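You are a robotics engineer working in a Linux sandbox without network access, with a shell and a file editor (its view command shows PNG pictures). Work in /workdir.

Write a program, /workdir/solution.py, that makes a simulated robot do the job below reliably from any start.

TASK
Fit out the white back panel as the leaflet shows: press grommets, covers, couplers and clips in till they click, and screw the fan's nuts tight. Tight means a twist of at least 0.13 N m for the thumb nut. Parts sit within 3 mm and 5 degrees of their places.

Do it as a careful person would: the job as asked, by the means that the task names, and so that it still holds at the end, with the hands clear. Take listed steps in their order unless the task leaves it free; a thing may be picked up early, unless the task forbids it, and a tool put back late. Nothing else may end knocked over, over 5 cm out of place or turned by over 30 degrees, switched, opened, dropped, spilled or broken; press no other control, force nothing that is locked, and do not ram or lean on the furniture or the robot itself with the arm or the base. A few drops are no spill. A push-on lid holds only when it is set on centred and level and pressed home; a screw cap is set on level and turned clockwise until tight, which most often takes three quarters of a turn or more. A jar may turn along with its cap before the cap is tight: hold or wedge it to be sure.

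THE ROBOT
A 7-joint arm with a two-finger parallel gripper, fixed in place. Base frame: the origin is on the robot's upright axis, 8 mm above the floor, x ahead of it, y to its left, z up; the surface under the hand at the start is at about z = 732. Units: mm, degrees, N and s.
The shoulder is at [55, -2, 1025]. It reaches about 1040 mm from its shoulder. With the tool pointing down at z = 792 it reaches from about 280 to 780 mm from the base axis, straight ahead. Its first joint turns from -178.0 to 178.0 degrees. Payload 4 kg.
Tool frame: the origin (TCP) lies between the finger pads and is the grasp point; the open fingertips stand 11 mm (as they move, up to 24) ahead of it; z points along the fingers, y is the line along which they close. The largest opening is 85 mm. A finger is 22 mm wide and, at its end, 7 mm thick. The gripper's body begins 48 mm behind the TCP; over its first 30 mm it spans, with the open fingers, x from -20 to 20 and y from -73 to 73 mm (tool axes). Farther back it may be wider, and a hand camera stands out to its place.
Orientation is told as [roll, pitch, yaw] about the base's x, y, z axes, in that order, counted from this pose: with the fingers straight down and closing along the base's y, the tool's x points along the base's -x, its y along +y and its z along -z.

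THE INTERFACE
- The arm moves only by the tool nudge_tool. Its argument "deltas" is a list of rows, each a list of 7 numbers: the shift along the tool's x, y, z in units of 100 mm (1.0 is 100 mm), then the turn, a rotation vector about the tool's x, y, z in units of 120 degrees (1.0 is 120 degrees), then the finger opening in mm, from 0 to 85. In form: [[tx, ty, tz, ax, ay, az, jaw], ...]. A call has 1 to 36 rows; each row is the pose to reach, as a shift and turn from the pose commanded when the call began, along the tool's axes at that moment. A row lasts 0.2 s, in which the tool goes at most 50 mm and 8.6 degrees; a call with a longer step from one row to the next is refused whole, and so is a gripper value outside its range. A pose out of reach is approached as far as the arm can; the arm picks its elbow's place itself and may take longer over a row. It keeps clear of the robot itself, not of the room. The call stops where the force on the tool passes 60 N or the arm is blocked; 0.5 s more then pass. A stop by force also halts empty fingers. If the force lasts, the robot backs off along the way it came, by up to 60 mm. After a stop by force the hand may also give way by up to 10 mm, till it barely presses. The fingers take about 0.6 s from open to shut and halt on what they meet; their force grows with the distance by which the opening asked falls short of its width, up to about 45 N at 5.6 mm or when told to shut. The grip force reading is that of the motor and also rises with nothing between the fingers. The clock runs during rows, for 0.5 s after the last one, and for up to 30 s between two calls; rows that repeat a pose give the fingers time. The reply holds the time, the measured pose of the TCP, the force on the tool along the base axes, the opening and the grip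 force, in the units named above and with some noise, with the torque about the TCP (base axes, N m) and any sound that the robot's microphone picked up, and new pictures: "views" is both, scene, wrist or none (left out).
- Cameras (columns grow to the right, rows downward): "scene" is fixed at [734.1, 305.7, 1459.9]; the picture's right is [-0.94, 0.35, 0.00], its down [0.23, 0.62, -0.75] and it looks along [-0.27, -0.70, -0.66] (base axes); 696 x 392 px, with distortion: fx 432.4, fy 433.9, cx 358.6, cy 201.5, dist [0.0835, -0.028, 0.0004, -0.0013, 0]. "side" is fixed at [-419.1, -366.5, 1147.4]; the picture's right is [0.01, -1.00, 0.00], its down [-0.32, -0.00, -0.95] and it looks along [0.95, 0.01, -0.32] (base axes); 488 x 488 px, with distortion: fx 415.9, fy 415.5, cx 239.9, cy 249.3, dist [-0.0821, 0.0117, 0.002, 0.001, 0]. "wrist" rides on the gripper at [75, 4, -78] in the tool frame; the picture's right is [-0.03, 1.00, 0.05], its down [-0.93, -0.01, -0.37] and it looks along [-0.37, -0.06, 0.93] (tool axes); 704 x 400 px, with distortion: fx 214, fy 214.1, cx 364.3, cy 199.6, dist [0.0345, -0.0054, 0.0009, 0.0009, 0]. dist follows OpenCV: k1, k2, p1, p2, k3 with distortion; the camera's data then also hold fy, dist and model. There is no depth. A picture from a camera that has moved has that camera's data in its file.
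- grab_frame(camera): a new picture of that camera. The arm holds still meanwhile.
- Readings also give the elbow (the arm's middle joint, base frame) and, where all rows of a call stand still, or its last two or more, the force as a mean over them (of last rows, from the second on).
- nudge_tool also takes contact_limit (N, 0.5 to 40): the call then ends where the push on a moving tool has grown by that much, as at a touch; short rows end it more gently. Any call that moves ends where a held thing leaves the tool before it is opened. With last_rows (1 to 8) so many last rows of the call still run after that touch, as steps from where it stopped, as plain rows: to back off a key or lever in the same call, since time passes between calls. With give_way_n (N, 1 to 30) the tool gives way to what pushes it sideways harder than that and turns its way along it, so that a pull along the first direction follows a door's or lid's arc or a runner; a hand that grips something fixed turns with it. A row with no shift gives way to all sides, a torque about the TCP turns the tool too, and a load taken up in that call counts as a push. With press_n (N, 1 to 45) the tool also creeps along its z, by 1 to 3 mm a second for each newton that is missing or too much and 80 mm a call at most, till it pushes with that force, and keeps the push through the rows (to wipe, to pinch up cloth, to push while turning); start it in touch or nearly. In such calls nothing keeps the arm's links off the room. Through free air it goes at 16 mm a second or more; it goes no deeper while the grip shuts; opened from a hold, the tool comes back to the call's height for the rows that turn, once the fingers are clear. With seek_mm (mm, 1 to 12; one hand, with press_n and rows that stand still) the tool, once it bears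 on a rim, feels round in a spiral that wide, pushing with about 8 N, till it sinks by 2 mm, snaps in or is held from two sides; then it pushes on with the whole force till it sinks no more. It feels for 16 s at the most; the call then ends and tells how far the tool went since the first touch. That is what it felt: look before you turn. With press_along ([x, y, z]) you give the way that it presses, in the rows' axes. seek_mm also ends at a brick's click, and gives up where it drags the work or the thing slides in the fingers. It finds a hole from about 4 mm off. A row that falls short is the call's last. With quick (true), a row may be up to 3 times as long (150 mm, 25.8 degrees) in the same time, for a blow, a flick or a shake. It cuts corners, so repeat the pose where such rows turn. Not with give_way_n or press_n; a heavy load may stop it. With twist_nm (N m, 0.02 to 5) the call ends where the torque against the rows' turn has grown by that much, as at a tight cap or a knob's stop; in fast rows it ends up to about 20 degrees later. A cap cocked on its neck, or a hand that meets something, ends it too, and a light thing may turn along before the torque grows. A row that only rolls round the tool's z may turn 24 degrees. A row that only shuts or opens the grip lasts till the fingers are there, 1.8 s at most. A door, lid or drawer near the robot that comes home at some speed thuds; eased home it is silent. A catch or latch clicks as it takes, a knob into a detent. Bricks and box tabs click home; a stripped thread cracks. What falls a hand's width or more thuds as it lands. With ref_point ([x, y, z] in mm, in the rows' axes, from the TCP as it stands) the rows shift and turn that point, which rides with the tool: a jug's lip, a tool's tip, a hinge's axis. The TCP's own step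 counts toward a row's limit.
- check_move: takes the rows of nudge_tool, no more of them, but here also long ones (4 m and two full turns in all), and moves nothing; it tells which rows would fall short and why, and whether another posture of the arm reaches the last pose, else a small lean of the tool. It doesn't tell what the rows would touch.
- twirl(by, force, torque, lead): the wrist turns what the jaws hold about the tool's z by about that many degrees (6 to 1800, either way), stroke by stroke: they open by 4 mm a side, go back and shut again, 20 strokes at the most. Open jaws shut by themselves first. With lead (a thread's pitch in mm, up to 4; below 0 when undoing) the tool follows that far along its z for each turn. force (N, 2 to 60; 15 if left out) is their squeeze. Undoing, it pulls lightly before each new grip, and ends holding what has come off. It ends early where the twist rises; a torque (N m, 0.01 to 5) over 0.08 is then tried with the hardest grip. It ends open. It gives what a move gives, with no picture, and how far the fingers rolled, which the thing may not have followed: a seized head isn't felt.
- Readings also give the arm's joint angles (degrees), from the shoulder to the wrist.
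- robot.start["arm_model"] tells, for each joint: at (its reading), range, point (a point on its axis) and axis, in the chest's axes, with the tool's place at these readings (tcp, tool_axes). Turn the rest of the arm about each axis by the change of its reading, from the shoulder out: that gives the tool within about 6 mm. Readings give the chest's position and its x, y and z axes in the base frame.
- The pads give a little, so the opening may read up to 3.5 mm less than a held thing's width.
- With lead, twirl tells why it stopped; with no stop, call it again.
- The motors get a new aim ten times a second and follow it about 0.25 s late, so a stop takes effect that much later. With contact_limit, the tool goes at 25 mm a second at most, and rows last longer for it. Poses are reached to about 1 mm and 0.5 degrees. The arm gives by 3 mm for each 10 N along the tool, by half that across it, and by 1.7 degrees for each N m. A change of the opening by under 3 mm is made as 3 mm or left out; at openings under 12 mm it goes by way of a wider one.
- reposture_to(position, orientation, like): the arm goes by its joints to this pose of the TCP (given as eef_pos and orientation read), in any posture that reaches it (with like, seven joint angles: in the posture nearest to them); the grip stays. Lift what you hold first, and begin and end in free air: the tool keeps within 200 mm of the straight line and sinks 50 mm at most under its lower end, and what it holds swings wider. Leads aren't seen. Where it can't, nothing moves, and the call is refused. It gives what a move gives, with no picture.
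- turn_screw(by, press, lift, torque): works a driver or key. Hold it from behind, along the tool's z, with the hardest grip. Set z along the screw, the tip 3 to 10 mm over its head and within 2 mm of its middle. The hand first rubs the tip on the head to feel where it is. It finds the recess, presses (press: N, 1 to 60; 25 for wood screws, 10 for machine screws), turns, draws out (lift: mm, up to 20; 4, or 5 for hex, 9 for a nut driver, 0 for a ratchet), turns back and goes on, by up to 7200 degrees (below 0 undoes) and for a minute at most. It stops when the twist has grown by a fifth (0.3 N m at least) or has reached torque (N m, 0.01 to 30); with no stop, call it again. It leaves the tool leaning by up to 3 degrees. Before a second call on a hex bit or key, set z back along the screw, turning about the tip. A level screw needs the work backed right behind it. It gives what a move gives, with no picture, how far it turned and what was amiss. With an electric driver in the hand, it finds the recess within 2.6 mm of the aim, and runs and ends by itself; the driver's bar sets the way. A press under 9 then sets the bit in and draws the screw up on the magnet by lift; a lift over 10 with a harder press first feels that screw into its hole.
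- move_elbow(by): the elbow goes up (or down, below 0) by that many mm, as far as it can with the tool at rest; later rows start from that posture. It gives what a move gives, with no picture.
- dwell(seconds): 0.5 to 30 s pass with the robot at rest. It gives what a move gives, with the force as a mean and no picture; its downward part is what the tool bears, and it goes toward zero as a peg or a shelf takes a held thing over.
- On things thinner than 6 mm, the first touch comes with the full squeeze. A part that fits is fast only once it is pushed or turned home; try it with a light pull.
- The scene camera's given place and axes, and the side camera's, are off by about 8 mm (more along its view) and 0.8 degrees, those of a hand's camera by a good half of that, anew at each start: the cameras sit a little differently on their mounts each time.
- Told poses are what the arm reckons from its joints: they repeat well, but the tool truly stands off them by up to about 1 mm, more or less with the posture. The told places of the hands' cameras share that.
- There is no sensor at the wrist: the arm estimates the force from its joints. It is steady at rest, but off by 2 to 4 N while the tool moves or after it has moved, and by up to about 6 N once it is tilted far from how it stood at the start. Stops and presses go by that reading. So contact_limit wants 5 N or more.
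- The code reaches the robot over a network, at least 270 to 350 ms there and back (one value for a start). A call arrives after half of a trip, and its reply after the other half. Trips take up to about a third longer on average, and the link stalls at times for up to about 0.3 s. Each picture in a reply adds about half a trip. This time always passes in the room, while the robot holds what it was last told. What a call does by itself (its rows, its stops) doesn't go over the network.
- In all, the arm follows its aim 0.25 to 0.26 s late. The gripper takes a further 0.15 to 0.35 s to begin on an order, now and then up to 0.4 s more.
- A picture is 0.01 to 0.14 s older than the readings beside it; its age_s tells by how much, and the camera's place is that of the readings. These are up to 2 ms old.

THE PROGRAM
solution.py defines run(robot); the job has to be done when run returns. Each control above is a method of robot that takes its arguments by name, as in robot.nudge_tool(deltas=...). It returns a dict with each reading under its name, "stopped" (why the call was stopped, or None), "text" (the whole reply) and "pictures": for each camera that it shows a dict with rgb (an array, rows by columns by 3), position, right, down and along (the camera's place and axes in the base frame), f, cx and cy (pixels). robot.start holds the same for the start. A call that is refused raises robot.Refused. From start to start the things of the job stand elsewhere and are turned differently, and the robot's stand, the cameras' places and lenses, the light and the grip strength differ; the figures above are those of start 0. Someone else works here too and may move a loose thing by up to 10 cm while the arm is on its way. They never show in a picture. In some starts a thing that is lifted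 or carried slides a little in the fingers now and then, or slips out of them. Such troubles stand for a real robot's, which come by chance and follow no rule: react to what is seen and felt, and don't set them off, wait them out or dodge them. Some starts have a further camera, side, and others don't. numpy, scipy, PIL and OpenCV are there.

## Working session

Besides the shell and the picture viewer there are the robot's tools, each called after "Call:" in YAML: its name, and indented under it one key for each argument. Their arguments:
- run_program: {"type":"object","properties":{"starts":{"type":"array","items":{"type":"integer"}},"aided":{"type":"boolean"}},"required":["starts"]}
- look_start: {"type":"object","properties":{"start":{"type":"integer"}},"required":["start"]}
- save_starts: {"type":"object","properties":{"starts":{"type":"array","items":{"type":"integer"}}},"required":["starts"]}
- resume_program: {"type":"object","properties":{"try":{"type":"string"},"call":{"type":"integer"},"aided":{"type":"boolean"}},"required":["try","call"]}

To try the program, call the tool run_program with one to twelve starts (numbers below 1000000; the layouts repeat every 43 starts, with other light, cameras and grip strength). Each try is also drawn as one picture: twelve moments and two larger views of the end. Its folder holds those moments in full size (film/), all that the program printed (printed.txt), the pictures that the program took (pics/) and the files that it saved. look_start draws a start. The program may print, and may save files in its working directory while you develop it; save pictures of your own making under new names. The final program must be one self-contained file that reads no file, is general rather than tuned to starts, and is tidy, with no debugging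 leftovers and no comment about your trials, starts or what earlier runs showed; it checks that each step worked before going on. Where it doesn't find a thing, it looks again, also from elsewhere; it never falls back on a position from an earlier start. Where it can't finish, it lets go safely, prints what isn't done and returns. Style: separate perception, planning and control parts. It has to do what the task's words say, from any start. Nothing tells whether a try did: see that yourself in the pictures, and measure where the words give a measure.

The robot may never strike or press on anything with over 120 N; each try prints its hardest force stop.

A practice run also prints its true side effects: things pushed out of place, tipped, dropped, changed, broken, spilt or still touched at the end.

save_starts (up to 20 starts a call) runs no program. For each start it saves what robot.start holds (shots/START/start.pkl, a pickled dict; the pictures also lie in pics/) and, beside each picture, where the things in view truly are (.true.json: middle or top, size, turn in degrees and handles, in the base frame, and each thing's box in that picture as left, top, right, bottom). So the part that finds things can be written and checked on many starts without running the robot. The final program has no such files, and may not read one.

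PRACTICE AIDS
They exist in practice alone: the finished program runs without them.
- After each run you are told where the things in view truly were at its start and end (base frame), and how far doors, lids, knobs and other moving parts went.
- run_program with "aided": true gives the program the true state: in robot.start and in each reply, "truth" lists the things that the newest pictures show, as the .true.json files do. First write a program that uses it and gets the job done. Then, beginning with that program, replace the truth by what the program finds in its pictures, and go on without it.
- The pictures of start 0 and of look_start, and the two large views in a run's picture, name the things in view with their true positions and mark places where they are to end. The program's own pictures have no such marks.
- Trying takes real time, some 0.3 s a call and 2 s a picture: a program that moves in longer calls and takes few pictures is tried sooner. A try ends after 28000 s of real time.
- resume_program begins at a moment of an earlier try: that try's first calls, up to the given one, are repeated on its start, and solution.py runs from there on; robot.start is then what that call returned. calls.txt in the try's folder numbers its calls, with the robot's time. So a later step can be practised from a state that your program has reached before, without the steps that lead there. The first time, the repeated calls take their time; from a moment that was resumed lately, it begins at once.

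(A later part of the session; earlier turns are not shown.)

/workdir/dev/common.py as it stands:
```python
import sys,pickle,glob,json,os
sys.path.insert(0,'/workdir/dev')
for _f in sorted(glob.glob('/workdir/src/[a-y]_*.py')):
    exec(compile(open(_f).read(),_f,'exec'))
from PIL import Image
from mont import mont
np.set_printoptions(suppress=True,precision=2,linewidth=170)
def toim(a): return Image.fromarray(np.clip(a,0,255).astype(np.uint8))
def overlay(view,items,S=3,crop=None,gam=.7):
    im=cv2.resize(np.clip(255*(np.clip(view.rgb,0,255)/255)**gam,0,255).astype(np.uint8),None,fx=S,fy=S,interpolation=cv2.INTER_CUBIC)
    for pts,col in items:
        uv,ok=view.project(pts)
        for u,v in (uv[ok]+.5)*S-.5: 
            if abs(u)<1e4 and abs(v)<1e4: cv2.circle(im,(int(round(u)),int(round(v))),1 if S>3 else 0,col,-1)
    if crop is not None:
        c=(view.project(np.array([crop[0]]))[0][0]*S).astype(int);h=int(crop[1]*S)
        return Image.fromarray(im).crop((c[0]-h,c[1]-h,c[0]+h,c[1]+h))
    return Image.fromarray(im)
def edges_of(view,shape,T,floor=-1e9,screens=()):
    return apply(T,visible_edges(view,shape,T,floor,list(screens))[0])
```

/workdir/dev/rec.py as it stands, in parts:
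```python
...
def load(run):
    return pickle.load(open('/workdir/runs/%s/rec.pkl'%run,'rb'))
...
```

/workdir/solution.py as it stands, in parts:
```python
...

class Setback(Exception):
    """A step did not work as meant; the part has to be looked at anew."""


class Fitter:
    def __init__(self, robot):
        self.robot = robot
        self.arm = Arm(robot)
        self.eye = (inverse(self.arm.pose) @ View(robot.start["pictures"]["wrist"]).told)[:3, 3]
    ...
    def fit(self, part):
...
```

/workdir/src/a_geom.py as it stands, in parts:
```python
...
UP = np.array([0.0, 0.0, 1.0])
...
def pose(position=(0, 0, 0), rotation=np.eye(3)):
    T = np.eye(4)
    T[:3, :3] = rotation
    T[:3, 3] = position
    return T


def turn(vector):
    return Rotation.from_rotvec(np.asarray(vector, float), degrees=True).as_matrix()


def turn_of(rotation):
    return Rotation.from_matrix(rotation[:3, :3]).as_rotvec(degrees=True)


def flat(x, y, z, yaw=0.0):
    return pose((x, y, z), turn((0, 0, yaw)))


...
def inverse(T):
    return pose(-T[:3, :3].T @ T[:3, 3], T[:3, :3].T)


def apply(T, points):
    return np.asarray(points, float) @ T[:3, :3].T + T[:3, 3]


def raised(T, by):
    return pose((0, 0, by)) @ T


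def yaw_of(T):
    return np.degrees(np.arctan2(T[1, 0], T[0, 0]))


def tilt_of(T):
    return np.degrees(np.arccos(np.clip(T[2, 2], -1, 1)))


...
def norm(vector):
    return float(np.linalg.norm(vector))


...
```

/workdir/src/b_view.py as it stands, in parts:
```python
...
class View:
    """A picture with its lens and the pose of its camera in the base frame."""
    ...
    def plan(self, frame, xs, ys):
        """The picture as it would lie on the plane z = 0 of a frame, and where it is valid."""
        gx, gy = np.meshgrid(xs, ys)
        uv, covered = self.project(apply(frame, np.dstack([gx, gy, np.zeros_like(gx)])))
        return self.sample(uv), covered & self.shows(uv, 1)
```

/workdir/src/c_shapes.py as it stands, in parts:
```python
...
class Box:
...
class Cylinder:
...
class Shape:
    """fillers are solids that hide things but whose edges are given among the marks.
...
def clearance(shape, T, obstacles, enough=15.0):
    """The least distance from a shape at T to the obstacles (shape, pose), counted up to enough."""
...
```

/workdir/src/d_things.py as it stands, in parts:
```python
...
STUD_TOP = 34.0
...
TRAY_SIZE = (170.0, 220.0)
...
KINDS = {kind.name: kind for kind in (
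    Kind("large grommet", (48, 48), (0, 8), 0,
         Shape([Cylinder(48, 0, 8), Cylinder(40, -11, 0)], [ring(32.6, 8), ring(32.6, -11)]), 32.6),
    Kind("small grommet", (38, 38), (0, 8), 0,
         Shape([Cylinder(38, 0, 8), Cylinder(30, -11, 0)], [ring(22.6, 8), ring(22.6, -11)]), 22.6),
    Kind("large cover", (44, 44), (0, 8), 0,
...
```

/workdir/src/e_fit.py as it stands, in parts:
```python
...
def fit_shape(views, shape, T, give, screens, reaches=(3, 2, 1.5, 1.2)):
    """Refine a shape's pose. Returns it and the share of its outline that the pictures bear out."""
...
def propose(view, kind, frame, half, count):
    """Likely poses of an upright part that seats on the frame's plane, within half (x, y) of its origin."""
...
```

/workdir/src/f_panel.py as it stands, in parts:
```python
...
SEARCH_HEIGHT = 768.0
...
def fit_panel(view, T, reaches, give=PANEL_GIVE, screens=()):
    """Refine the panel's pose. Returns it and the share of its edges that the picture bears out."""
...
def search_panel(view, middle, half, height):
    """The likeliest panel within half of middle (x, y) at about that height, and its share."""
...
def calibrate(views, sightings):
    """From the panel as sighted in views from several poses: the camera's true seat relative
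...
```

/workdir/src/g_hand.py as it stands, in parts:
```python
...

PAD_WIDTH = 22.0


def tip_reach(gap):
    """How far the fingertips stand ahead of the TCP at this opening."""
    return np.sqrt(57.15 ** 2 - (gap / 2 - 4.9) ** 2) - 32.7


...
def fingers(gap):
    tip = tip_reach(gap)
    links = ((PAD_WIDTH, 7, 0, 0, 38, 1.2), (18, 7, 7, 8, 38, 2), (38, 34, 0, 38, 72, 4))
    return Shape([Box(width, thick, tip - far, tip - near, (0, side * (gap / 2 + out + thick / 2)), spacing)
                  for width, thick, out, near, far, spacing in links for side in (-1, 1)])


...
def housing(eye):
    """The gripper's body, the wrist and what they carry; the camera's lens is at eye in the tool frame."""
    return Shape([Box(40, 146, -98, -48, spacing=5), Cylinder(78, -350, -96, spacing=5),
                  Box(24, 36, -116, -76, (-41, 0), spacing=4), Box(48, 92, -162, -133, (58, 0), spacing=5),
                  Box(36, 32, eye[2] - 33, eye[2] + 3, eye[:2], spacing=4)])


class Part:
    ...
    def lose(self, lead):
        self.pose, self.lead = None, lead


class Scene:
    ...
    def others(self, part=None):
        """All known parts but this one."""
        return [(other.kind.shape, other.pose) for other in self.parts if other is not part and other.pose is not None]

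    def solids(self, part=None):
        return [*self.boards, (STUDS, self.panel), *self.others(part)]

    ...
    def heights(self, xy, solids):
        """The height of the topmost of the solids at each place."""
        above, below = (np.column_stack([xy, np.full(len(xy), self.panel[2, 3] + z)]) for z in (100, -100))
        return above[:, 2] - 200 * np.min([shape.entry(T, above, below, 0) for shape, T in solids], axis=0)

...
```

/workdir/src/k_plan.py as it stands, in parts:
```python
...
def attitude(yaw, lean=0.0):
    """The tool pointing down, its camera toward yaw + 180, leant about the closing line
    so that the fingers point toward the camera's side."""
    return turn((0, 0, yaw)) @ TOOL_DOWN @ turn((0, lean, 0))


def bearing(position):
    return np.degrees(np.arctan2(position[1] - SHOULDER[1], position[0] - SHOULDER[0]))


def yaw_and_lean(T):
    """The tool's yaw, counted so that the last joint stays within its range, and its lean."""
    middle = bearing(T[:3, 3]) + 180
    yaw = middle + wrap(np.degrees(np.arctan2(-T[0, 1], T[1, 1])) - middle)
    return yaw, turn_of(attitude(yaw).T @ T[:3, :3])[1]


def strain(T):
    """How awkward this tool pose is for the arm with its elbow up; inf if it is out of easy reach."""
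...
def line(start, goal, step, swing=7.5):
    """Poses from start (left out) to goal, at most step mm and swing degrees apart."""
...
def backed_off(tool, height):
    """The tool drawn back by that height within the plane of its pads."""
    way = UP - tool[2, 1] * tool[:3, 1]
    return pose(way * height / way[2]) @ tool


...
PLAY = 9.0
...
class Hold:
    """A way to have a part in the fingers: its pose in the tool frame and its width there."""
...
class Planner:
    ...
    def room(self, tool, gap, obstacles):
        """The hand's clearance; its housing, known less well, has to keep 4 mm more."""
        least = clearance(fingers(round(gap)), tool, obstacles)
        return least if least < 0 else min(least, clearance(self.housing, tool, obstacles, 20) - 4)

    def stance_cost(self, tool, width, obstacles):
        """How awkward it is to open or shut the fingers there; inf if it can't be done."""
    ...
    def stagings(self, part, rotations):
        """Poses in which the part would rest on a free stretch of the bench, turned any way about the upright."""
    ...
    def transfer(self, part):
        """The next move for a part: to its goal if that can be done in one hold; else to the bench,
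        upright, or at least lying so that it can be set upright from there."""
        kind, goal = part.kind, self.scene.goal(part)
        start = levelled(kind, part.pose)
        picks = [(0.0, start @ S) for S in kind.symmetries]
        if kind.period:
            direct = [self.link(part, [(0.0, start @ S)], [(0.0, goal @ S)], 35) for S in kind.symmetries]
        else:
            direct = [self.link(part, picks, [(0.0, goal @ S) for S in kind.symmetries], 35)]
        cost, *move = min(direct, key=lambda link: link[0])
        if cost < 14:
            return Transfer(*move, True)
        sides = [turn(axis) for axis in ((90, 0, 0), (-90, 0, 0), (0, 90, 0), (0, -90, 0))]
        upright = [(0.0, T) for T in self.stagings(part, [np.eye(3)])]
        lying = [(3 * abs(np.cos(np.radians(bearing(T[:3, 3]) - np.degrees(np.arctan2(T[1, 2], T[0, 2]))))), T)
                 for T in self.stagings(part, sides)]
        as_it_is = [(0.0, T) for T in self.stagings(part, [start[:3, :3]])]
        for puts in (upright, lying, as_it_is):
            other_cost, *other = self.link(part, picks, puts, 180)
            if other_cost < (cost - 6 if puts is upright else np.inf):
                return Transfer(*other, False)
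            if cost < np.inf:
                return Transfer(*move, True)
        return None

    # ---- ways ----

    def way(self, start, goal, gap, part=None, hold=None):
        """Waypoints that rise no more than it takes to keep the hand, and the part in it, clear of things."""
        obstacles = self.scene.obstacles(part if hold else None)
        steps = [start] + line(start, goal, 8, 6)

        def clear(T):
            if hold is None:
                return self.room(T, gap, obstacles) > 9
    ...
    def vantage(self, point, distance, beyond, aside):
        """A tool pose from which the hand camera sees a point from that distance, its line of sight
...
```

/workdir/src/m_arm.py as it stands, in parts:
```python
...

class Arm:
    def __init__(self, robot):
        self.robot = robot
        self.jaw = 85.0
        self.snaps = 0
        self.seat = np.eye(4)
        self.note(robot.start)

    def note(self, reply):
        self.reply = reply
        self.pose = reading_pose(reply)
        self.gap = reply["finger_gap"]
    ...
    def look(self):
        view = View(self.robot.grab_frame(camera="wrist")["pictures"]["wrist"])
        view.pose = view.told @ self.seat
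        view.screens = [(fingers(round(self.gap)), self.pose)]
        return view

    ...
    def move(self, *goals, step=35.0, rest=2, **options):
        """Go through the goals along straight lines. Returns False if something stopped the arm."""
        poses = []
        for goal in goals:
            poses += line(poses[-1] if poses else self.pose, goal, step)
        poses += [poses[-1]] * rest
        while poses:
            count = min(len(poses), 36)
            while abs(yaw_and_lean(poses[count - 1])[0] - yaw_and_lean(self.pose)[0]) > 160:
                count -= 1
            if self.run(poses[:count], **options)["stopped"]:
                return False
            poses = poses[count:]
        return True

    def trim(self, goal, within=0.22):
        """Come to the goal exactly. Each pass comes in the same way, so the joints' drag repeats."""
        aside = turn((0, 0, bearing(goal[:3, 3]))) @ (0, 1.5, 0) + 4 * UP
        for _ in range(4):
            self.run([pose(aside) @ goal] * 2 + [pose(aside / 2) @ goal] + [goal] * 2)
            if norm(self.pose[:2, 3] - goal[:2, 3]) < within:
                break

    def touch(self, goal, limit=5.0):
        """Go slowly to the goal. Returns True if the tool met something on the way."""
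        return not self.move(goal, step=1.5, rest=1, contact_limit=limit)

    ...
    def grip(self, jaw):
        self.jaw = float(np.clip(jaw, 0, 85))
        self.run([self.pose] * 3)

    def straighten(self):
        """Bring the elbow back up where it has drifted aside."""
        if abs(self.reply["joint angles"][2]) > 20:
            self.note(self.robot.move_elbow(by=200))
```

```bash
cd /workdir && python3 - <<'E'
p='src/k_plan.py'; s=open(p).read()
s=s.replace('''        sides = [turn(axis) for axis in ((90, 0, 0), (-90, 0, 0), (0, 90, 0), (0, -90, 0))]
        upright = [(0.0, T) for T in self.stagings(part, [np.eye(3)])]
        lying = [(3 * abs(np.cos(np.radians(bearing(T[:3, 3]) - np.degrees(np.arctan2(T[1, 2], T[0, 2]))))), T)
                 for T in self.stagings(part, sides)]
''','''        sides = [turn((tilt, 0, 0)) @ turn((0, 0, yaw)) for tilt in (78, 90) for yaw in (0, 90, 180, 270)]
        upright = [(0.0, T) for T in self.stagings(part, [np.eye(3)])]
        lying = [(6 * abs(turn((0, 0, bearing(T[:3, 3])))[:, 0] @ T[:3, 2]) + (tilt_of(T) - 78) / 6, T)
                 for T in self.stagings(part, sides)]
''')
s=s.replace('''    # ---- ways ----
''','''    def press_stance(self, part, put):
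        """The tool pose and opening with which the fingertips stand on the middle of a seated part."""
        kind, obstacles = part.kind, self.scene.obstacles(part)
        gap = kind.bore + 0.5 if kind.bore else 14.0 if min(kind.size) > 30 else 0.0
        options = []
        for lean in (0, 7, 13, 19, 26):
            for yaw in np.arange(0, 360, 90 if kind.period else 15):
                rotation = attitude(yaw_of(put) + yaw, lean)
                low_edge = (-PAD_WIDTH / 2 * (lean > 0), 0, tip_reach(gap))
                tool = pose(apply(put, (0, 0, kind.top)) - rotation @ low_edge, rotation)
                if strain(tool) < np.inf:
                    options.append((lean / 3 + self.stance_cost(tool, gap, obstacles), tool))
            if any(cost < np.inf for cost, _ in options):
                return min(options, key=lambda option: option[0])[1], gap
        return None, gap

    # ---- ways ----
''')
open(p,'w').write(s)
E
cat > src/h_locate.py <<'E'


# ======================================================================================
# Perception 5: parts on the trays, in the fingers and in their places
# ======================================================================================

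SURE = 0.58


def upright_give(kind, height=1.0):
    return (5, 5, height, 0, 0, 8 if kind.period else 0)


def nearest_alike(kind, T, other):
    """Of the poses in which the part looks the same as at T, the one turned least from the other."""
    return min((T @ S for S in kind.symmetries), key=lambda alike: norm(turn_of(inverse(other) @ alike)))


def tray_fits(views, tray, screens):
    """What may stand upright on a tray or in its slots, as (merit, kind, pose).
    Large shapes get a lead, since small ones can be read into their patterns."""
    fits = []
    for kind in KINDS.values():
        for view in views:
            for guess in propose(view, kind, tray, np.array(TRAY_SIZE) / 2, 6):
                T, share = fit_shape(views, kind.shape, guess, upright_give(kind), screens)
                if share > SURE - 0.05 and abs(T[2, 3] - tray[2, 3]) < 1.8:
                    fits.append((share + max(kind.size) / 200, kind, T))
    return fits


def assign(scene, fits):
    """Give the best fits that don't overlap to the parts of their kinds."""
    for _, kind, T in sorted(fits, key=lambda fit: -fit[0]):
        waiting = [part for part in scene.parts if part.kind is kind and part.pose is None]
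        if waiting and clearance(kind.shape, T, scene.others()) > 1:
            part = waiting[0]
            part.pose = part.slot = nearest_alike(kind, T, scene.goal(part))


def find_in_hand(view, kind, tool, in_tool):
    """Where a part sits in the fingers, in the tool frame, and the share of it that is seen.
    One picture hardly tells the distance; that is settled by taking a slide to go downward."""
    expected = tool @ in_tool
    middle = apply(expected, (0, 0, np.mean(kind.sides)))
    fits = []
    for slide in (0, 2, 4, 6.5, 9):
        for pivot in (0, -9, 9, -20, 20):
            moved = pose(middle - slide * UP, turn(pivot * tool[:3, 1])) @ pose(-middle) @ expected
            T, share = fit_shape([view], kind.shape, moved, (4, 4, 4, 3, 3, 2 if kind.period else 0), [])
            fits.append((share - 0.004 * slide - 0.008 * abs(pivot), T))
    share, T = max(fits, key=lambda fit: fit[0])
    ray = apply(T, (0, 0, kind.top)) - view.eye
    weights = np.array([1 / 0.4, 1 / 0.4, 1 / 4.0])
    shift = apply(T, (0, 0, np.mean(kind.sides))) - middle
    along = -np.dot(weights * shift, weights * ray) / np.dot(weights * ray, weights * ray)
    return inverse(tool) @ pose(along * ray) @ T, share
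E
python3 - <<'E'
p='/workdir/src/m_arm.py'; s=open(p).read()
s=s.replace('''class Arm:
    def __init__(self, robot):
        self.robot = robot
''','''class Setback(Exception):
    """A step did not work as meant; the part has to be looked at anew."""


class Arm:
    def __init__(self, robot):
        self.robot = robot
''')
s=s.replace('''        view.screens = [(fingers(round(self.gap)), self.pose)]''','''        view.screens = [(fingers(round(self.gap)), self.pose), (PALM, self.pose)]''')
s=s.replace('''            count = min(len(poses), 36)
            while abs(yaw_and_lean(poses[count - 1])[0] - yaw_and_lean(self.pose)[0]) > 160:
                count -= 1
''','''            count = 1
            while count < min(len(poses), 36) and norm(turn_of(inverse(self.pose) @ poses[count])) < 150:
                count += 1
''')
open(p,'w').write(s)
p='/workdir/src/g_hand.py'; s=open(p).read()
s=s.replace("PAD_WIDTH = 22.0\n","PAD_WIDTH = 22.0\nPALM = Shape([Box(40, 146, -98, -48, spacing=5)])\n").replace("Shape([Box(40, 146, -98, -48, spacing=5), Cylinder(78","Shape([*PALM.solids, Cylinder(78")
open(p,'w').write(s)
E
cat > src/p_job.py <<'E'


# ======================================================================================
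# Control 2: the job
# ======================================================================================

NUT_TORQUE = 0.2
NUT_PITCH = 0.7
NUT_BORE = 6.4
SNAP_ZONE = 2.6
LOOKS = ((24, 0), (-4, -26), (-4, 26), (-14, 0))


class Fitter:
    def __init__(self, robot):
        self.robot = robot
        self.arm = Arm(robot)
        self.scene = self.plan = None

    # ---- getting to know the bench ----

    def sight_panel(self):
        fits = [search_panel(View(picture), (200, -100), 700, SEARCH_HEIGHT)
                for picture in self.robot.start["pictures"].values()]
        T, share = max(fits, key=lambda fit: fit[1])
        return flat(*T[:3, 3], yaw_of(T))

    def measure_panel(self, panel):
        def over(y, z, yaw, lean):
            return pose(apply(panel, (0, y, z)), attitude(yaw_of(panel) + 270 + yaw, lean))

        self.arm.move(over(-30, 170, -90, 0))
        T, share = search_panel(self.arm.look(), panel[:2, 3], 60, panel[2, 3])
        panel = flat(*T[:3, 3], yaw_of(T))
        views, sightings = [], []
        for stance in ((0, 90, -90, 0), (-20, 90, 0, -18), (-40, 90, 0, 25), (-10, 90, 0, 0), (0, 90, 90, 0)):
            self.arm.move(over(*stance))
            view = self.arm.look()
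            T, share = fit_panel(view, panel, (20, 14, 9, 5, 3, 2, 1.5))
            if share > 0.8:
                views.append(view)
                sightings.append(T)
        self.arm.seat, T, misfit = calibrate(views, sightings)
        eye = (inverse(self.arm.pose) @ view.told @ self.arm.seat)[:3, 3]
        log("calib", len(views), self.arm.seat[:3, 3], turn_of(self.arm.seat), T[:3, 3], turn_of(T), misfit, view.focal)
        self.scene = Scene(flat(*T[:3, 3], yaw_of(T)))
        self.plan = Planner(self.scene, eye)
        self.arm.move(over(0, 110, 45, 42))
        self.arm.move(over(0, 110, 0, 42))
        keep("leaflet", self, [self.arm.look()])

    def survey(self):
        scene, fits = self.scene, []
        for tray in scene.trays[::-1]:
            views = [self.look_at(apply(tray, (0, y, 0)), 175, 12, 0) for y in (25, -60)]
            fits += tray_fits(views, tray, scene.boards)
            keep("survey", self, views)
        assign(scene, fits)
        log("survey", [(part.name, local(self, part.pose)[:4]) for part in scene.parts if part.pose is not None])

    def look_at(self, point, distance, beyond, aside):
        tool = self.plan.vantage(point, distance, beyond, aside)
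        if tool is not None:
            self.arm.jaw = 85.0
            self.travel(tool)
        return self.arm.look()

    def examine(self, point, distance=165, looks=LOOKS):
        return [self.look_at(point, distance, *look) for look in looks]

    # ---- moving about ----

    def travel(self, goal, part=None, hold=None):
        arm = self.arm
        way = self.plan.way(arm.pose, goal, arm.gap if hold else max(arm.gap, arm.jaw), part, hold)
        if not arm.move(*way, step=15 if hold else 35):
            raise Setback("the arm was stopped on its way")
        if norm(arm.pose[:3, 3] - goal[:3, 3]) > 6 or norm(turn_of(inverse(goal) @ arm.pose)) > 4:
            raise Setback("the arm fell short")

    def check_hold(self, hold):
        if self.arm.gap < hold.width - 3:
            raise Setback("it left the fingers")

    # ---- taking a part ----

    def pick(self, part, move):
        arm, kind, hold, at = self.arm, part.kind, move.hold, move.pick
        tool = hold.tool(at)
        tips = apply(tool, fingers(round(hold.width + PLAY)).hull)[:, 2].min()
        above = apply(at, kind.shape.hull)[:, 2].max() - tips + 2.5
        arm.jaw = hold.width + PLAY
        self.travel(backed_off(tool, above + 10))
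        seen, share = fit_shape([arm.look()], kind.shape, at, (1, 1, 0.3, 0, 0, 0), self.scene.solids(part))
        log("pick", part.name, local(self, at), "yaw/lean %.0f %.0f" % yaw_and_lean(tool), "hover", round(share, 2), seen[:3, 3] - at[:3, 3], arm.reply["joint angles"])
        if share > SURE and tilt_of(at) < 10:
            at = seen
        tool = hold.tool(at)
        arm.trim(backed_off(tool, above), 0.5)
        if arm.touch(tool, 8) and arm.pose[2, 3] - tool[2, 3] > 2:
            raise Setback("the fingers met something")
        arm.grip(0)
        log("  shut", arm.gap, (inverse(arm.pose) @ at)[:3, 3] - hold.in_tool[:3, 3], arm.force)
        if abs(arm.gap - hold.width) > 2.5:
            raise Setback("the fingers did not shut on it")
        in_tool = inverse(arm.pose) @ at
        in_tool[1, 3] = hold.in_tool[1, 3]
        hold = Hold(pose(in_tool[:3, 3], hold.in_tool[:3, :3]), arm.gap)
        arm.move(backed_off(arm.pose, kind.peg + 3), step=3, rest=0)
        self.check_hold(hold)
        return hold
E
cat > dev/xdev.py <<'E'


import pickle, copy, time
np.set_printoptions(suppress=True,precision=2,linewidth=250)
LOG=[]; KEPT=[]
def log(*a):
    LOG.append('[%d] '%len(Rec.calls)+' '.join(('%.2f'%x if isinstance(x,float) else str(x)) for x in a))
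def local(F,T):
    D=inverse(F.scene.panel)@T
    return [round(float(x),1) for x in (*D[:3,3],yaw_of(D),tilt_of(D))]
def keep(tag,F,views,**more):
    last=[c[2] for c in Rec.calls if c[0]=='grab_frame'][-len(views):] if views else []
    KEPT.append(dict(tag=tag,call=len(Rec.calls),panel=F.scene.panel,leaflet=F.scene.leaflet[1],eye=F.plan.eye,seat=F.arm.seat,
        parts=[(p.name,p.pose,p.slot,p.lead,p.done) for p in F.scene.parts],
        views=[(v.source,v.pose,v.screens[0][1],v.gap) for v in views],truth=[r.get('truth') for r in last],**more))
_look=Arm.look
def _look2(s):
    v=_look(s); v.source=Rec.calls[-1][2]['pictures']['wrist']; v.gap=s.gap; return v
Arm.look=_look2
class Rec:
    calls=[]
    def __init__(s,robot): s.robot=robot; s.start=robot.start; s.Refused=robot.Refused
    def __getattr__(s,name):
        def call(**k):
            try: r=getattr(s.robot,name)(**k)
            except s.Refused as e:
                Rec.calls.append((name,k,str(e))); log('REFUSED',name,str(e)); raise
            Rec.calls.append((name,k,dict(r)))
            if r.get('heard') and r['heard']!='snap': log('HEARD',r['heard'])
            if r.get('stopped') and 'left the tool' in r['stopped']: log('LEFT',r['stopped'][:50])
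            return r
        return call
def recorded(robot,job):
    import traceback
    try: job(Rec(robot))
    except Exception: log('CRASH',traceback.format_exc()); print(traceback.format_exc()[-600:])
    finally:
        open('log.txt','w').write('\n'.join(LOG)+'\n')
        pickle.dump((dict(robot.start),Rec.calls,KEPT),open('rec.pkl','wb'))
E
cat > dev/x6.py <<'E'
def job(robot):
    rng=np.random.default_rng(int(abs(robot.start['eef_pos'][0])*10))
    F=Fitter(robot); F.measure_panel(F.sight_panel()); F.survey(); a=F.arm; S=F.scene
    for part in S.parts:
        if part.pose is None: log('MISSING',part.name); continue
        try:
            views=F.examine(part.pose[:3,3],145,LOOKS[1:3])
            T,share=fit_shape(views,part.kind.shape,part.pose,upright_give(part.kind),S.solids(part))
            log('examine',part.name,local(F,T),share); keep('home',F,views,name=part.name)
            if share<.5: continue
            part.pose=part.slot=T
            t0=time.process_time(); move=F.plan.transfer(part); log('plan',time.process_time()-t0,move.final,move.hold.cost)
            hold=F.pick(part,move)
            goal=raised(hold.tool(move.put),(part.kind.peg or STUD_TOP-part.place[2])+8)
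            way=F.plan.way(a.pose,goal,a.gap,part,hold); poses=[]
            for g in way: poses+=line(poses[-1] if poses else a.pose,g,15)
            poses=poses[:rng.integers(2,len(poses))]; wild=rng.random()<.45
            if wild:
                T=raised(poses[-1],22); y,l=yaw_and_lean(T)
                for _ in range(20):
                    W=pose(T[:3,3],attitude(y+rng.uniform(-60,60),rng.choice([-40,-30,45,60])))
                    if strain(W)<np.inf and F.plan.room(W,a.gap,S.obstacles(part))>8: break
                else: W=T
                a.move(*F.plan.way(a.pose,W,a.gap,part,hold),step=15); log('wild',yaw_and_lean(W),local(F,inverse(W)@a.pose@inverse(inverse(S.panel))*1) if 0 else norm(a.pose[:3,3]-W[:3,3]),norm(turn_of(inverse(W)@a.pose)),a.reply['joint angles'])
            else: a.move(*poses,step=15,rest=0)
            lead=a.pose@hold.in_tool; a.grip(hold.width+14); part.lose(lead)
            a.move(raised(a.pose,45))
            spot=lead[:3,3].copy(); spot[2]=S.heights(spot[None,:2],S.boards)[0]+8; spot[:2]+=rng.uniform(-20,20,2)
            views=F.examine(spot); keep('drop',F,views,name=part.name,spot=spot)
            cs=[t for r in KEPT[-1]['truth'] for t in r if t['name'].split()[-1]==part.kind.name.split()[-1] and all(o.pose is None or norm(np.array(t['centre'])[:2]-o.pose[:2,3])>6 for o in S.parts)]
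            if cs:
                t=min(cs,key=lambda t:norm(t['centre']-lead[:3,3])); KEPT[-1]['true']=t
                log('DROP',part.name,'wild' if wild else '',local(F,lead)[:3],apply(inverse(S.panel),t['centre']),'tilt',t['tilt'],'moved %.0f'%norm((t['centre']-lead[:3,3])[:2]))
                part.pose=flat(*(np.array(t['centre'])-(0,0,part.kind.shape.middle[2])),t['yaw'])
            else: log('DROP',part.name,'not seen')
            a.straighten()
        except Setback as e:
            log('SETBACK',part.name,e,a.reply['stopped']); a.grip(min(85,a.gap+10)); a.move(raised(a.pose,60))
def run(robot): recorded(robot,job)
E
cat > dev/t17.py <<'E'
from common import *
import time
exec(open('/workdir/dev/xdev.py').read())
for st in (27,0,1):
    tr=json.load(open(glob.glob('/workdir/shots/%d/pics/*scene.true.json'%st)[0]))
    import re
    txt=open('/workdir/runs/009_start%d/printed.txt'%st).read()
    f=[float(x) for x in re.findall(r'-?\d+\.\d*',re.search(r'calib.*',txt).group(0))]
    S=Scene(flat(*f[6:9],f[11])); P=Planner(S,np.array([80,0,-79.]))
    homes=[(-328,60,0),(-242,60,0),(-328,-25,0),(-242,-25,0),(-340,-95,0),(-285,-95,0),(-229,-95,0),(230,-95,0),(285,-95,0),(340,-95,0),(245,65,5),(335,60,30),(260,-10,0),(300,-30,0)]
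    for p,h in zip(S.parts,homes): p.pose=p.slot=S.panel@flat(h[0],h[1],-12,h[2])
    for p in S.parts:
        t=time.time(); m=P.transfer(p); t1=time.time()
        a,b=m.hold.tool(m.pick),m.hold.tool(m.put); w=P.way(raised(a,p.kind.peg+3),raised(b,(p.kind.peg or 34-p.place[2])+8),m.hold.width,p,m.hold)
        ps,gap=P.press_stance(p,m.put)
        low=apply(inverse(m.hold.in_tool),fingers(round(m.hold.width)).hull)[:,2].min()
        print(st,p.name,'%.1f %.1fs'%(t1-t,time.time()-t1),m.final,'cost %.1f low %.1f'%(m.hold.cost,low),'lean %.0f strain %.2f %.2f'%(yaw_and_lean(a)[1],strain(a),strain(b)),'press lean %.0f'%yaw_and_lean(ps)[1],[int((x@m.hold.in_tool)[2,3]-f[8]-p.kind.peg) for x in w])
        p.pose=m.put
E
python3 dev/t17.py 2>&1 | head -50
```

```text
27 large grommet 0.3 0.3s True cost 2.8 low 1.3 lean 13 strain 0.00 0.00 press lean 0 [-3, -3, 3, 3, 6, 8, 8, 8]
27 small grommet 0.3 0.4s True cost 1.6 low 0.7 lean 7 strain 0.00 0.01 press lean 0 [-3, -3, 3, 3, 9, 9, 15, 15, 14, 8, 8, 8]
27 large cover 0.3 0.4s True cost 1.1 low 1.5 lean 0 strain 0.00 0.00 press lean 0 [-3, -3, 3, 6, 6, 9, 9, 15, 15, 16, 16, 16]
27 small cover 0.5 0.4s True cost 1.1 low 1.5 lean 0 strain 0.00 0.00 press lean 0 [-3, -3, 9, 9, 15, 21, 25, 25, 22, 16, 16, 16]
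27 aerial coupler 0.3 0.3s True cost 1.1 low 1.5 lean 0 strain 0.00 0.00 press lean 0 [-3, -3, 2, 6, 6, 8, 8, 8]
27 network coupler 0.1 0.2s True cost 1.1 low 2.0 lean 0 strain 0.09 0.01 press lean 0 [-3, -3, 0, 6, 6, 9, 9, 11, 23, 23, 11, 8, 8, 8]
27 video coupler 0.1 0.2s True cost 1.1 low 2.0 lean 0 strain 0.07 0.00 press lean 0 [-3, -3, 9, 9, 18, 18, 12, 8, 8, 8]
27 clip 1 0.1 0.2s True cost 0.8 low 2.0 lean 0 strain 0.03 0.00 press lean 0 [-3, -3, 3, 3, 6, 8, 8, 8]
27 clip 2 0.1 0.2s True cost 0.8 low 2.0 lean 0 strain 0.05 0.00 press lean 0 [-3, -3, 3, 3, 6, 8, 8, 8]
27 clip 3 0.1 0.2s True cost 0.8 low 2.0 lean 0 strain 0.07 0.00 press lean 0 [-3, -3, 3, 3, 6, 8, 8, 8]
27 fan 0.3 0.2s True cost 2.2 low 2.7 lean 7 strain 0.04 0.00 press lean 0 [-3, -3, 3, 3, 6, 36, 42, 42, 42]
27 guard 0.2 0.2s True cost 1.9 low 0.7 lean 7 strain 0.27 0.00 press lean 0 [-3, -3, 9, 39, 42, 42, 42]
27 nut 1 0.1 0.3s True cost 0.0 low 2.5 lean 0 strain 0.00 0.00 press lean 0 [-3, -3, 0, 0, 11, 29, 29, 32, 32, 41, 41, 42]
27 nut 2 0.1 0.3s True cost 0.0 low 2.5 lean 0 strain 0.00 0.00 press lean 0 [-3, -3, 0, 0, 2, 38, 39, 41, 41, 42]
0 large grommet 0.2 0.3s True cost 2.1 low 0.8 lean 13 strain 0.00 0.00 press lean 0 [-3, -3, 3, 3, 6, 8, 8, 8]
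0 small grommet 0.3 0.4s True cost 1.6 low 0.7 lean 7 strain 0.01 0.00 press lean 0 [-3, -3, 3, 3, 9, 9, 15, 15, 14, 8, 8, 8]
0 large cover 0.3 0.3s True cost 1.1 low 1.5 lean 0 strain 0.00 0.00 press lean 0 [-3, -3, 3, 6, 6, 9, 9, 15, 15, 16, 16, 16]
0 small cover 0.5 0.4s True cost 1.1 low 1.5 lean 0 strain 0.00 0.00 press lean 0 [-3, -3, 9, 9, 15, 21, 25, 25, 22, 16, 16, 16]
0 aerial coupler 0.3 0.3s True cost 1.1 low 1.5 lean 0 strain 0.00 0.00 press lean 0 [-5, -5, -2, 3, 6, 6, 8, 8, 8]
0 network coupler 0.1 0.2s True cost 1.1 low 2.0 lean 0 strain 0.09 0.01 press lean 0 [-3, -3, 0, 6, 6, 9, 9, 11, 23, 23, 11, 8, 8, 8]
0 video coupler 0.1 0.2s True cost 1.1 low 2.0 lean 0 strain 0.06 0.00 press lean 0 [-3, -3, 9, 9, 18, 18, 12, 8, 8, 8]
0 clip 1 0.1 0.2s True cost 0.8 low 2.0 lean 0 strain 0.03 0.00 press lean 0 [-3, -3, 3, 3, 6, 8, 8, 8]
0 clip 2 0.1 0.2s True cost 0.8 low 2.0 lean 0 strain 0.05 0.00 press lean 0 [-3, -3, 3, 3, 6, 8, 8, 8]
0 clip 3 0.1 0.2s True cost 0.8 low 2.0 lean 0 strain 0.07 0.01 press lean 0 [-3, -3, 3, 3, 6, 8, 8, 8]
0 fan 0.3 0.2s True cost 2.2 low 2.7 lean 7 strain 0.05 0.00 press lean 0 [-3, -3, 3, 3, 6, 36, 42, 42, 42]
0 guard 0.3 0.2s True cost 1.9 low 0.7 lean 7 strain 0.13 0.73 press lean 0 [-3, -3, 9, 39, 42, 42, 42]
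0 nut 1 0.1 0.3s True cost 0.0 low 2.5 lean 0 strain 0.00 0.00 press lean 0 [-5, -5, 0, 0, 6, 6, 30, 30, 36, 42, 42, 42]
0 nut 2 0.1 0.3s True cost 0.0 low 2.5 lean 0 strain 0.00 0.00 press lean 0 [-5, -5, 0, 0, 6, 6, 36, 42, 42, 42]
1 large grommet 0.3 0.3s True cost 1.1 low 1.5 lean 0 strain 0.00 0.00 press lean 0 [-3, -3, 3, 3, 6, 8, 8, 8]
1 small grommet 0.3 0.4s True cost 1.1 low 1.5 lean 0 strain 0.00 0.00 press lean 0 [-3, -3, 3, 3, 9, 9, 15, 15, 14, 8, 8, 8]
1 large cover 0.4 0.3s True cost 1.1 low 1.5 lean 0 strain 0.00 0.00 press lean 0 [-3, -3, 3, 6, 6, 9, 9, 15, 15, 16, 16, 16]
1 small cover 0.5 0.4s True cost 1.1 low 1.5 lean 0 strain 0.00 0.00 press lean 0 [-3, -3, 9, 9, 12, 18, 21, 25, 25, 22, 16, 16, 16]
1 aerial coupler 0.3 0.3s True cost 1.1 low 1.5 lean 0 strain 0.00 0.00 press lean 0 [-3, -3, 3, 6, 6, 8, 8, 8]
1 network coupler 0.1 0.2s True cost 1.1 low 2.0 lean 0 strain 0.16 0.02 press lean 0 [-3, -3, 0, 6, 6, 9, 9, 11, 23, 23, 11, 8, 8, 8]
1 video coupler 0.1 0.2s True cost 1.1 low 2.0 lean 0 strain 0.12 0.01 press lean 0 [-3, -3, 9, 9, 18, 18, 12, 8, 8, 8]
1 clip 1 0.1 0.2s True cost 0.8 low 2.0 lean 0 strain 0.05 0.00 press lean 0 [-3, -3, 3, 3, 6, 8, 8, 8]
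1 clip 2 0.1 0.2s True cost 0.8 low 2.0 lean 0 strain 0.08 0.00 press lean 0 [-3, -3, 3, 3, 6, 8, 8, 8]
1 clip 3 0.1 0.2s True cost 0.8 low 2.0 lean 0 strain 0.12 0.01 press lean 0 [-3, -3, 3, 3, 6, 8, 8, 8]
1 fan 0.4 0.2s True cost 2.2 low 2.7 lean 7 strain 0.08 0.00 press lean 0 [-3, -3, 3, 3, 6, 36, 42, 42, 42]
1 guard 0.2 0.2s True cost 0.8 low 1.0 lean 0 strain 0.09 0.63 press lean 0 [-3, -3, 9, 39, 42, 42, 42]
1 nut 1 0.1 0.3s True cost 0.0 low 2.5 lean 0 strain 0.00 0.00 press lean 0 [-3, -3, 0, 0, 6, 6, 12, 30, 30, 33, 33, 42, 42, 42]
1 nut 2 0.1 0.3s True cost 0.0 low 2.5 lean 0 strain 0.00 0.00 press lean 0 [-3, -3, 0, 0, 6, 6, 36, 42, 42, 42]
```

```bash
cd /workdir && ls -la . src dev old/src1 && wc -l src/*.py
```

```text
.:
total 96
drwxr-xr-x 10 agent agent  4096 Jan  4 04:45 .
drwxr-xr-x 22 root  root   4096 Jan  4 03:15 ..
drwxr-xr-x  2 agent agent  4096 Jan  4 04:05 __pycache__
drwxr-xr-x  2 agent agent  4096 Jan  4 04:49 dev
drwxr-xr-x  3 agent agent  4096 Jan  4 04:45 old
drwxr-xr-x  2 agent agent  4096 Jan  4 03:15 pics
drwxr-xr-x 14 agent agent  4096 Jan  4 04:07 runs
drwxr-xr-x 69 agent agent  4096 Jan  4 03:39 shots
-rw-r--r--  1 agent agent 52859 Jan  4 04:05 solution.py
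drwxr-xr-x  2 agent agent  4096 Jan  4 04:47 src
drwxr-xr-x  3 agent agent  4096 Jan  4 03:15 start0

dev:
total 2300
drwxr-xr-x  2 agent agent    4096 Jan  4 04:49 .
drwxr-xr-x 10 agent agent    4096 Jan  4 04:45 ..
-rw-r--r--  1 agent agent 1259248 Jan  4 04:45 a.png
-rw-r--r--  1 agent agent  968966 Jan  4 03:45 b.png
-rwxr-xr-x  1 agent agent     237 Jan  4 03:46 build.sh
-rw-r--r--  1 agent agent    1060 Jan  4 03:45 common.py
-rw-r--r--  1 agent agent    1645 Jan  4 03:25 lay.py
-rw-r--r--  1 agent agent     408 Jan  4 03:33 mont.py
-rw-r--r--  1 agent agent     579 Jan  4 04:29 rec.py
-rw-r--r--  1 agent agent     743 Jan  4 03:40 t1.py
-rw-r--r--  1 agent agent     603 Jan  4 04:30 t10.py
-rw-r--r--  1 agent agent     706 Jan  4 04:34 t11.py
-rw-r--r--  1 agent agent    1508 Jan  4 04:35 t12.py
-rw-r--r--  1 agent agent     619 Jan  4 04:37 t13.py
-rw-r--r--  1 agent agent    1087 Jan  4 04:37 t14.py
-rw-r--r--  1 agent agent    1822 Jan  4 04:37 t15.py
-rw-r--r--  1 agent agent    1985 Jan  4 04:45 t16.py
-rw-r--r--  1 agent agent    1324 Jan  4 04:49 t17.py
-rw-r--r--  1 agent agent    3236 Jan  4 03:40 t2.py
-rw-r--r--  1 agent agent     796 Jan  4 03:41 t3.py
-rw-r--r--  1 agent agent     852 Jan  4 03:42 t4.py
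-rw-r--r--  1 agent agent    1356 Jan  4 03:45 t5.py
-rw-r--r--  1 agent agent     362 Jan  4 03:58 t6.py
-rw-r--r--  1 agent agent     868 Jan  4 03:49 t7.py
-rw-r--r--  1 agent agent    1514 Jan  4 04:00 t8.py
-rw-r--r--  1 agent agent     718 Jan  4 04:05 t9.py
-rw-r--r--  1 agent agent    1860 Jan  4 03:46 x3.py
-rw-r--r--  1 agent agent    2404 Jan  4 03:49 x4.py
-rw-r--r--  1 agent agent     652 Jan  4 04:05 x5.py
-rw-r--r--  1 agent agent    2841 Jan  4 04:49 x6.py
-rw-r--r--  1 agent agent    2501 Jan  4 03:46 xbase.py
-rw-r--r--  1 agent agent    1821 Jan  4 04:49 xdev.py

old/src1:
total 80
drwxr-xr-x 2 agent agent  4096 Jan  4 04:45 .
drwxr-xr-x 3 agent agent  4096 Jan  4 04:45 ..
-rw-r--r-- 1 agent agent  1609 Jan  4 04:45 a_geom.py
-rw-r--r-- 1 agent agent  2799 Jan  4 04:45 b_view.py
-rw-r--r-- 1 agent agent  6575 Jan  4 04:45 c_shapes.py
-rw-r--r-- 1 agent agent  4281 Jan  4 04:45 d_things.py
-rw-r--r-- 1 agent agent  7451 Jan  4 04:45 e_fit.py
-rw-r--r-- 1 agent agent  4720 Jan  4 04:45 f_panel.py
-rw-r--r-- 1 agent agent  2629 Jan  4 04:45 g_hand.py
-rw-r--r-- 1 agent agent  1837 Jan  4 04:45 h_locate.py
-rw-r--r-- 1 agent agent  5836 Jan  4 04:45 k_plan.py
-rw-r--r-- 1 agent agent  3341 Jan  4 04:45 m_arm.py
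-rw-r--r-- 1 agent agent 10335 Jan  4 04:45 p_job.py

src:
total 84
drwxr-xr-x  2 agent agent  4096 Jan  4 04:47 .
drwxr-xr-x 10 agent agent  4096 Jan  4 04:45 ..
-rw-r--r--  1 agent agent  1609 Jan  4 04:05 a_geom.py
-rw-r--r--  1 agent agent  2865 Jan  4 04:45 b_view.py
-rw-r--r--  1 agent agent  7265 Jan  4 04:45 c_shapes.py
-rw-r--r--  1 agent agent  4903 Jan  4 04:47 d_things.py
-rw-r--r--  1 agent agent  7074 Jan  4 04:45 e_fit.py
-rw-r--r--  1 agent agent  4576 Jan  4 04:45 f_panel.py
-rw-r--r--  1 agent agent  3488 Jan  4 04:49 g_hand.py
-rw-r--r--  1 agent agent  2700 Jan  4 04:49 h_locate.py
-rw-r--r--  1 agent agent 13145 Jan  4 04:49 k_plan.py
-rw-r--r--  1 agent agent  3458 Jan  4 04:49 m_arm.py
-rw-r--r--  1 agent agent  4822 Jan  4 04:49 p_job.py
   70 src/a_geom.py
   63 src/b_view.py
  151 src/c_shapes.py
   87 src/d_things.py
  140 src/e_fit.py
   95 src/f_panel.py
   82 src/g_hand.py
   57 src/h_locate.py
  266 src/k_plan.py
   86 src/m_arm.py
  111 src/p_job.py
 1208 total
```

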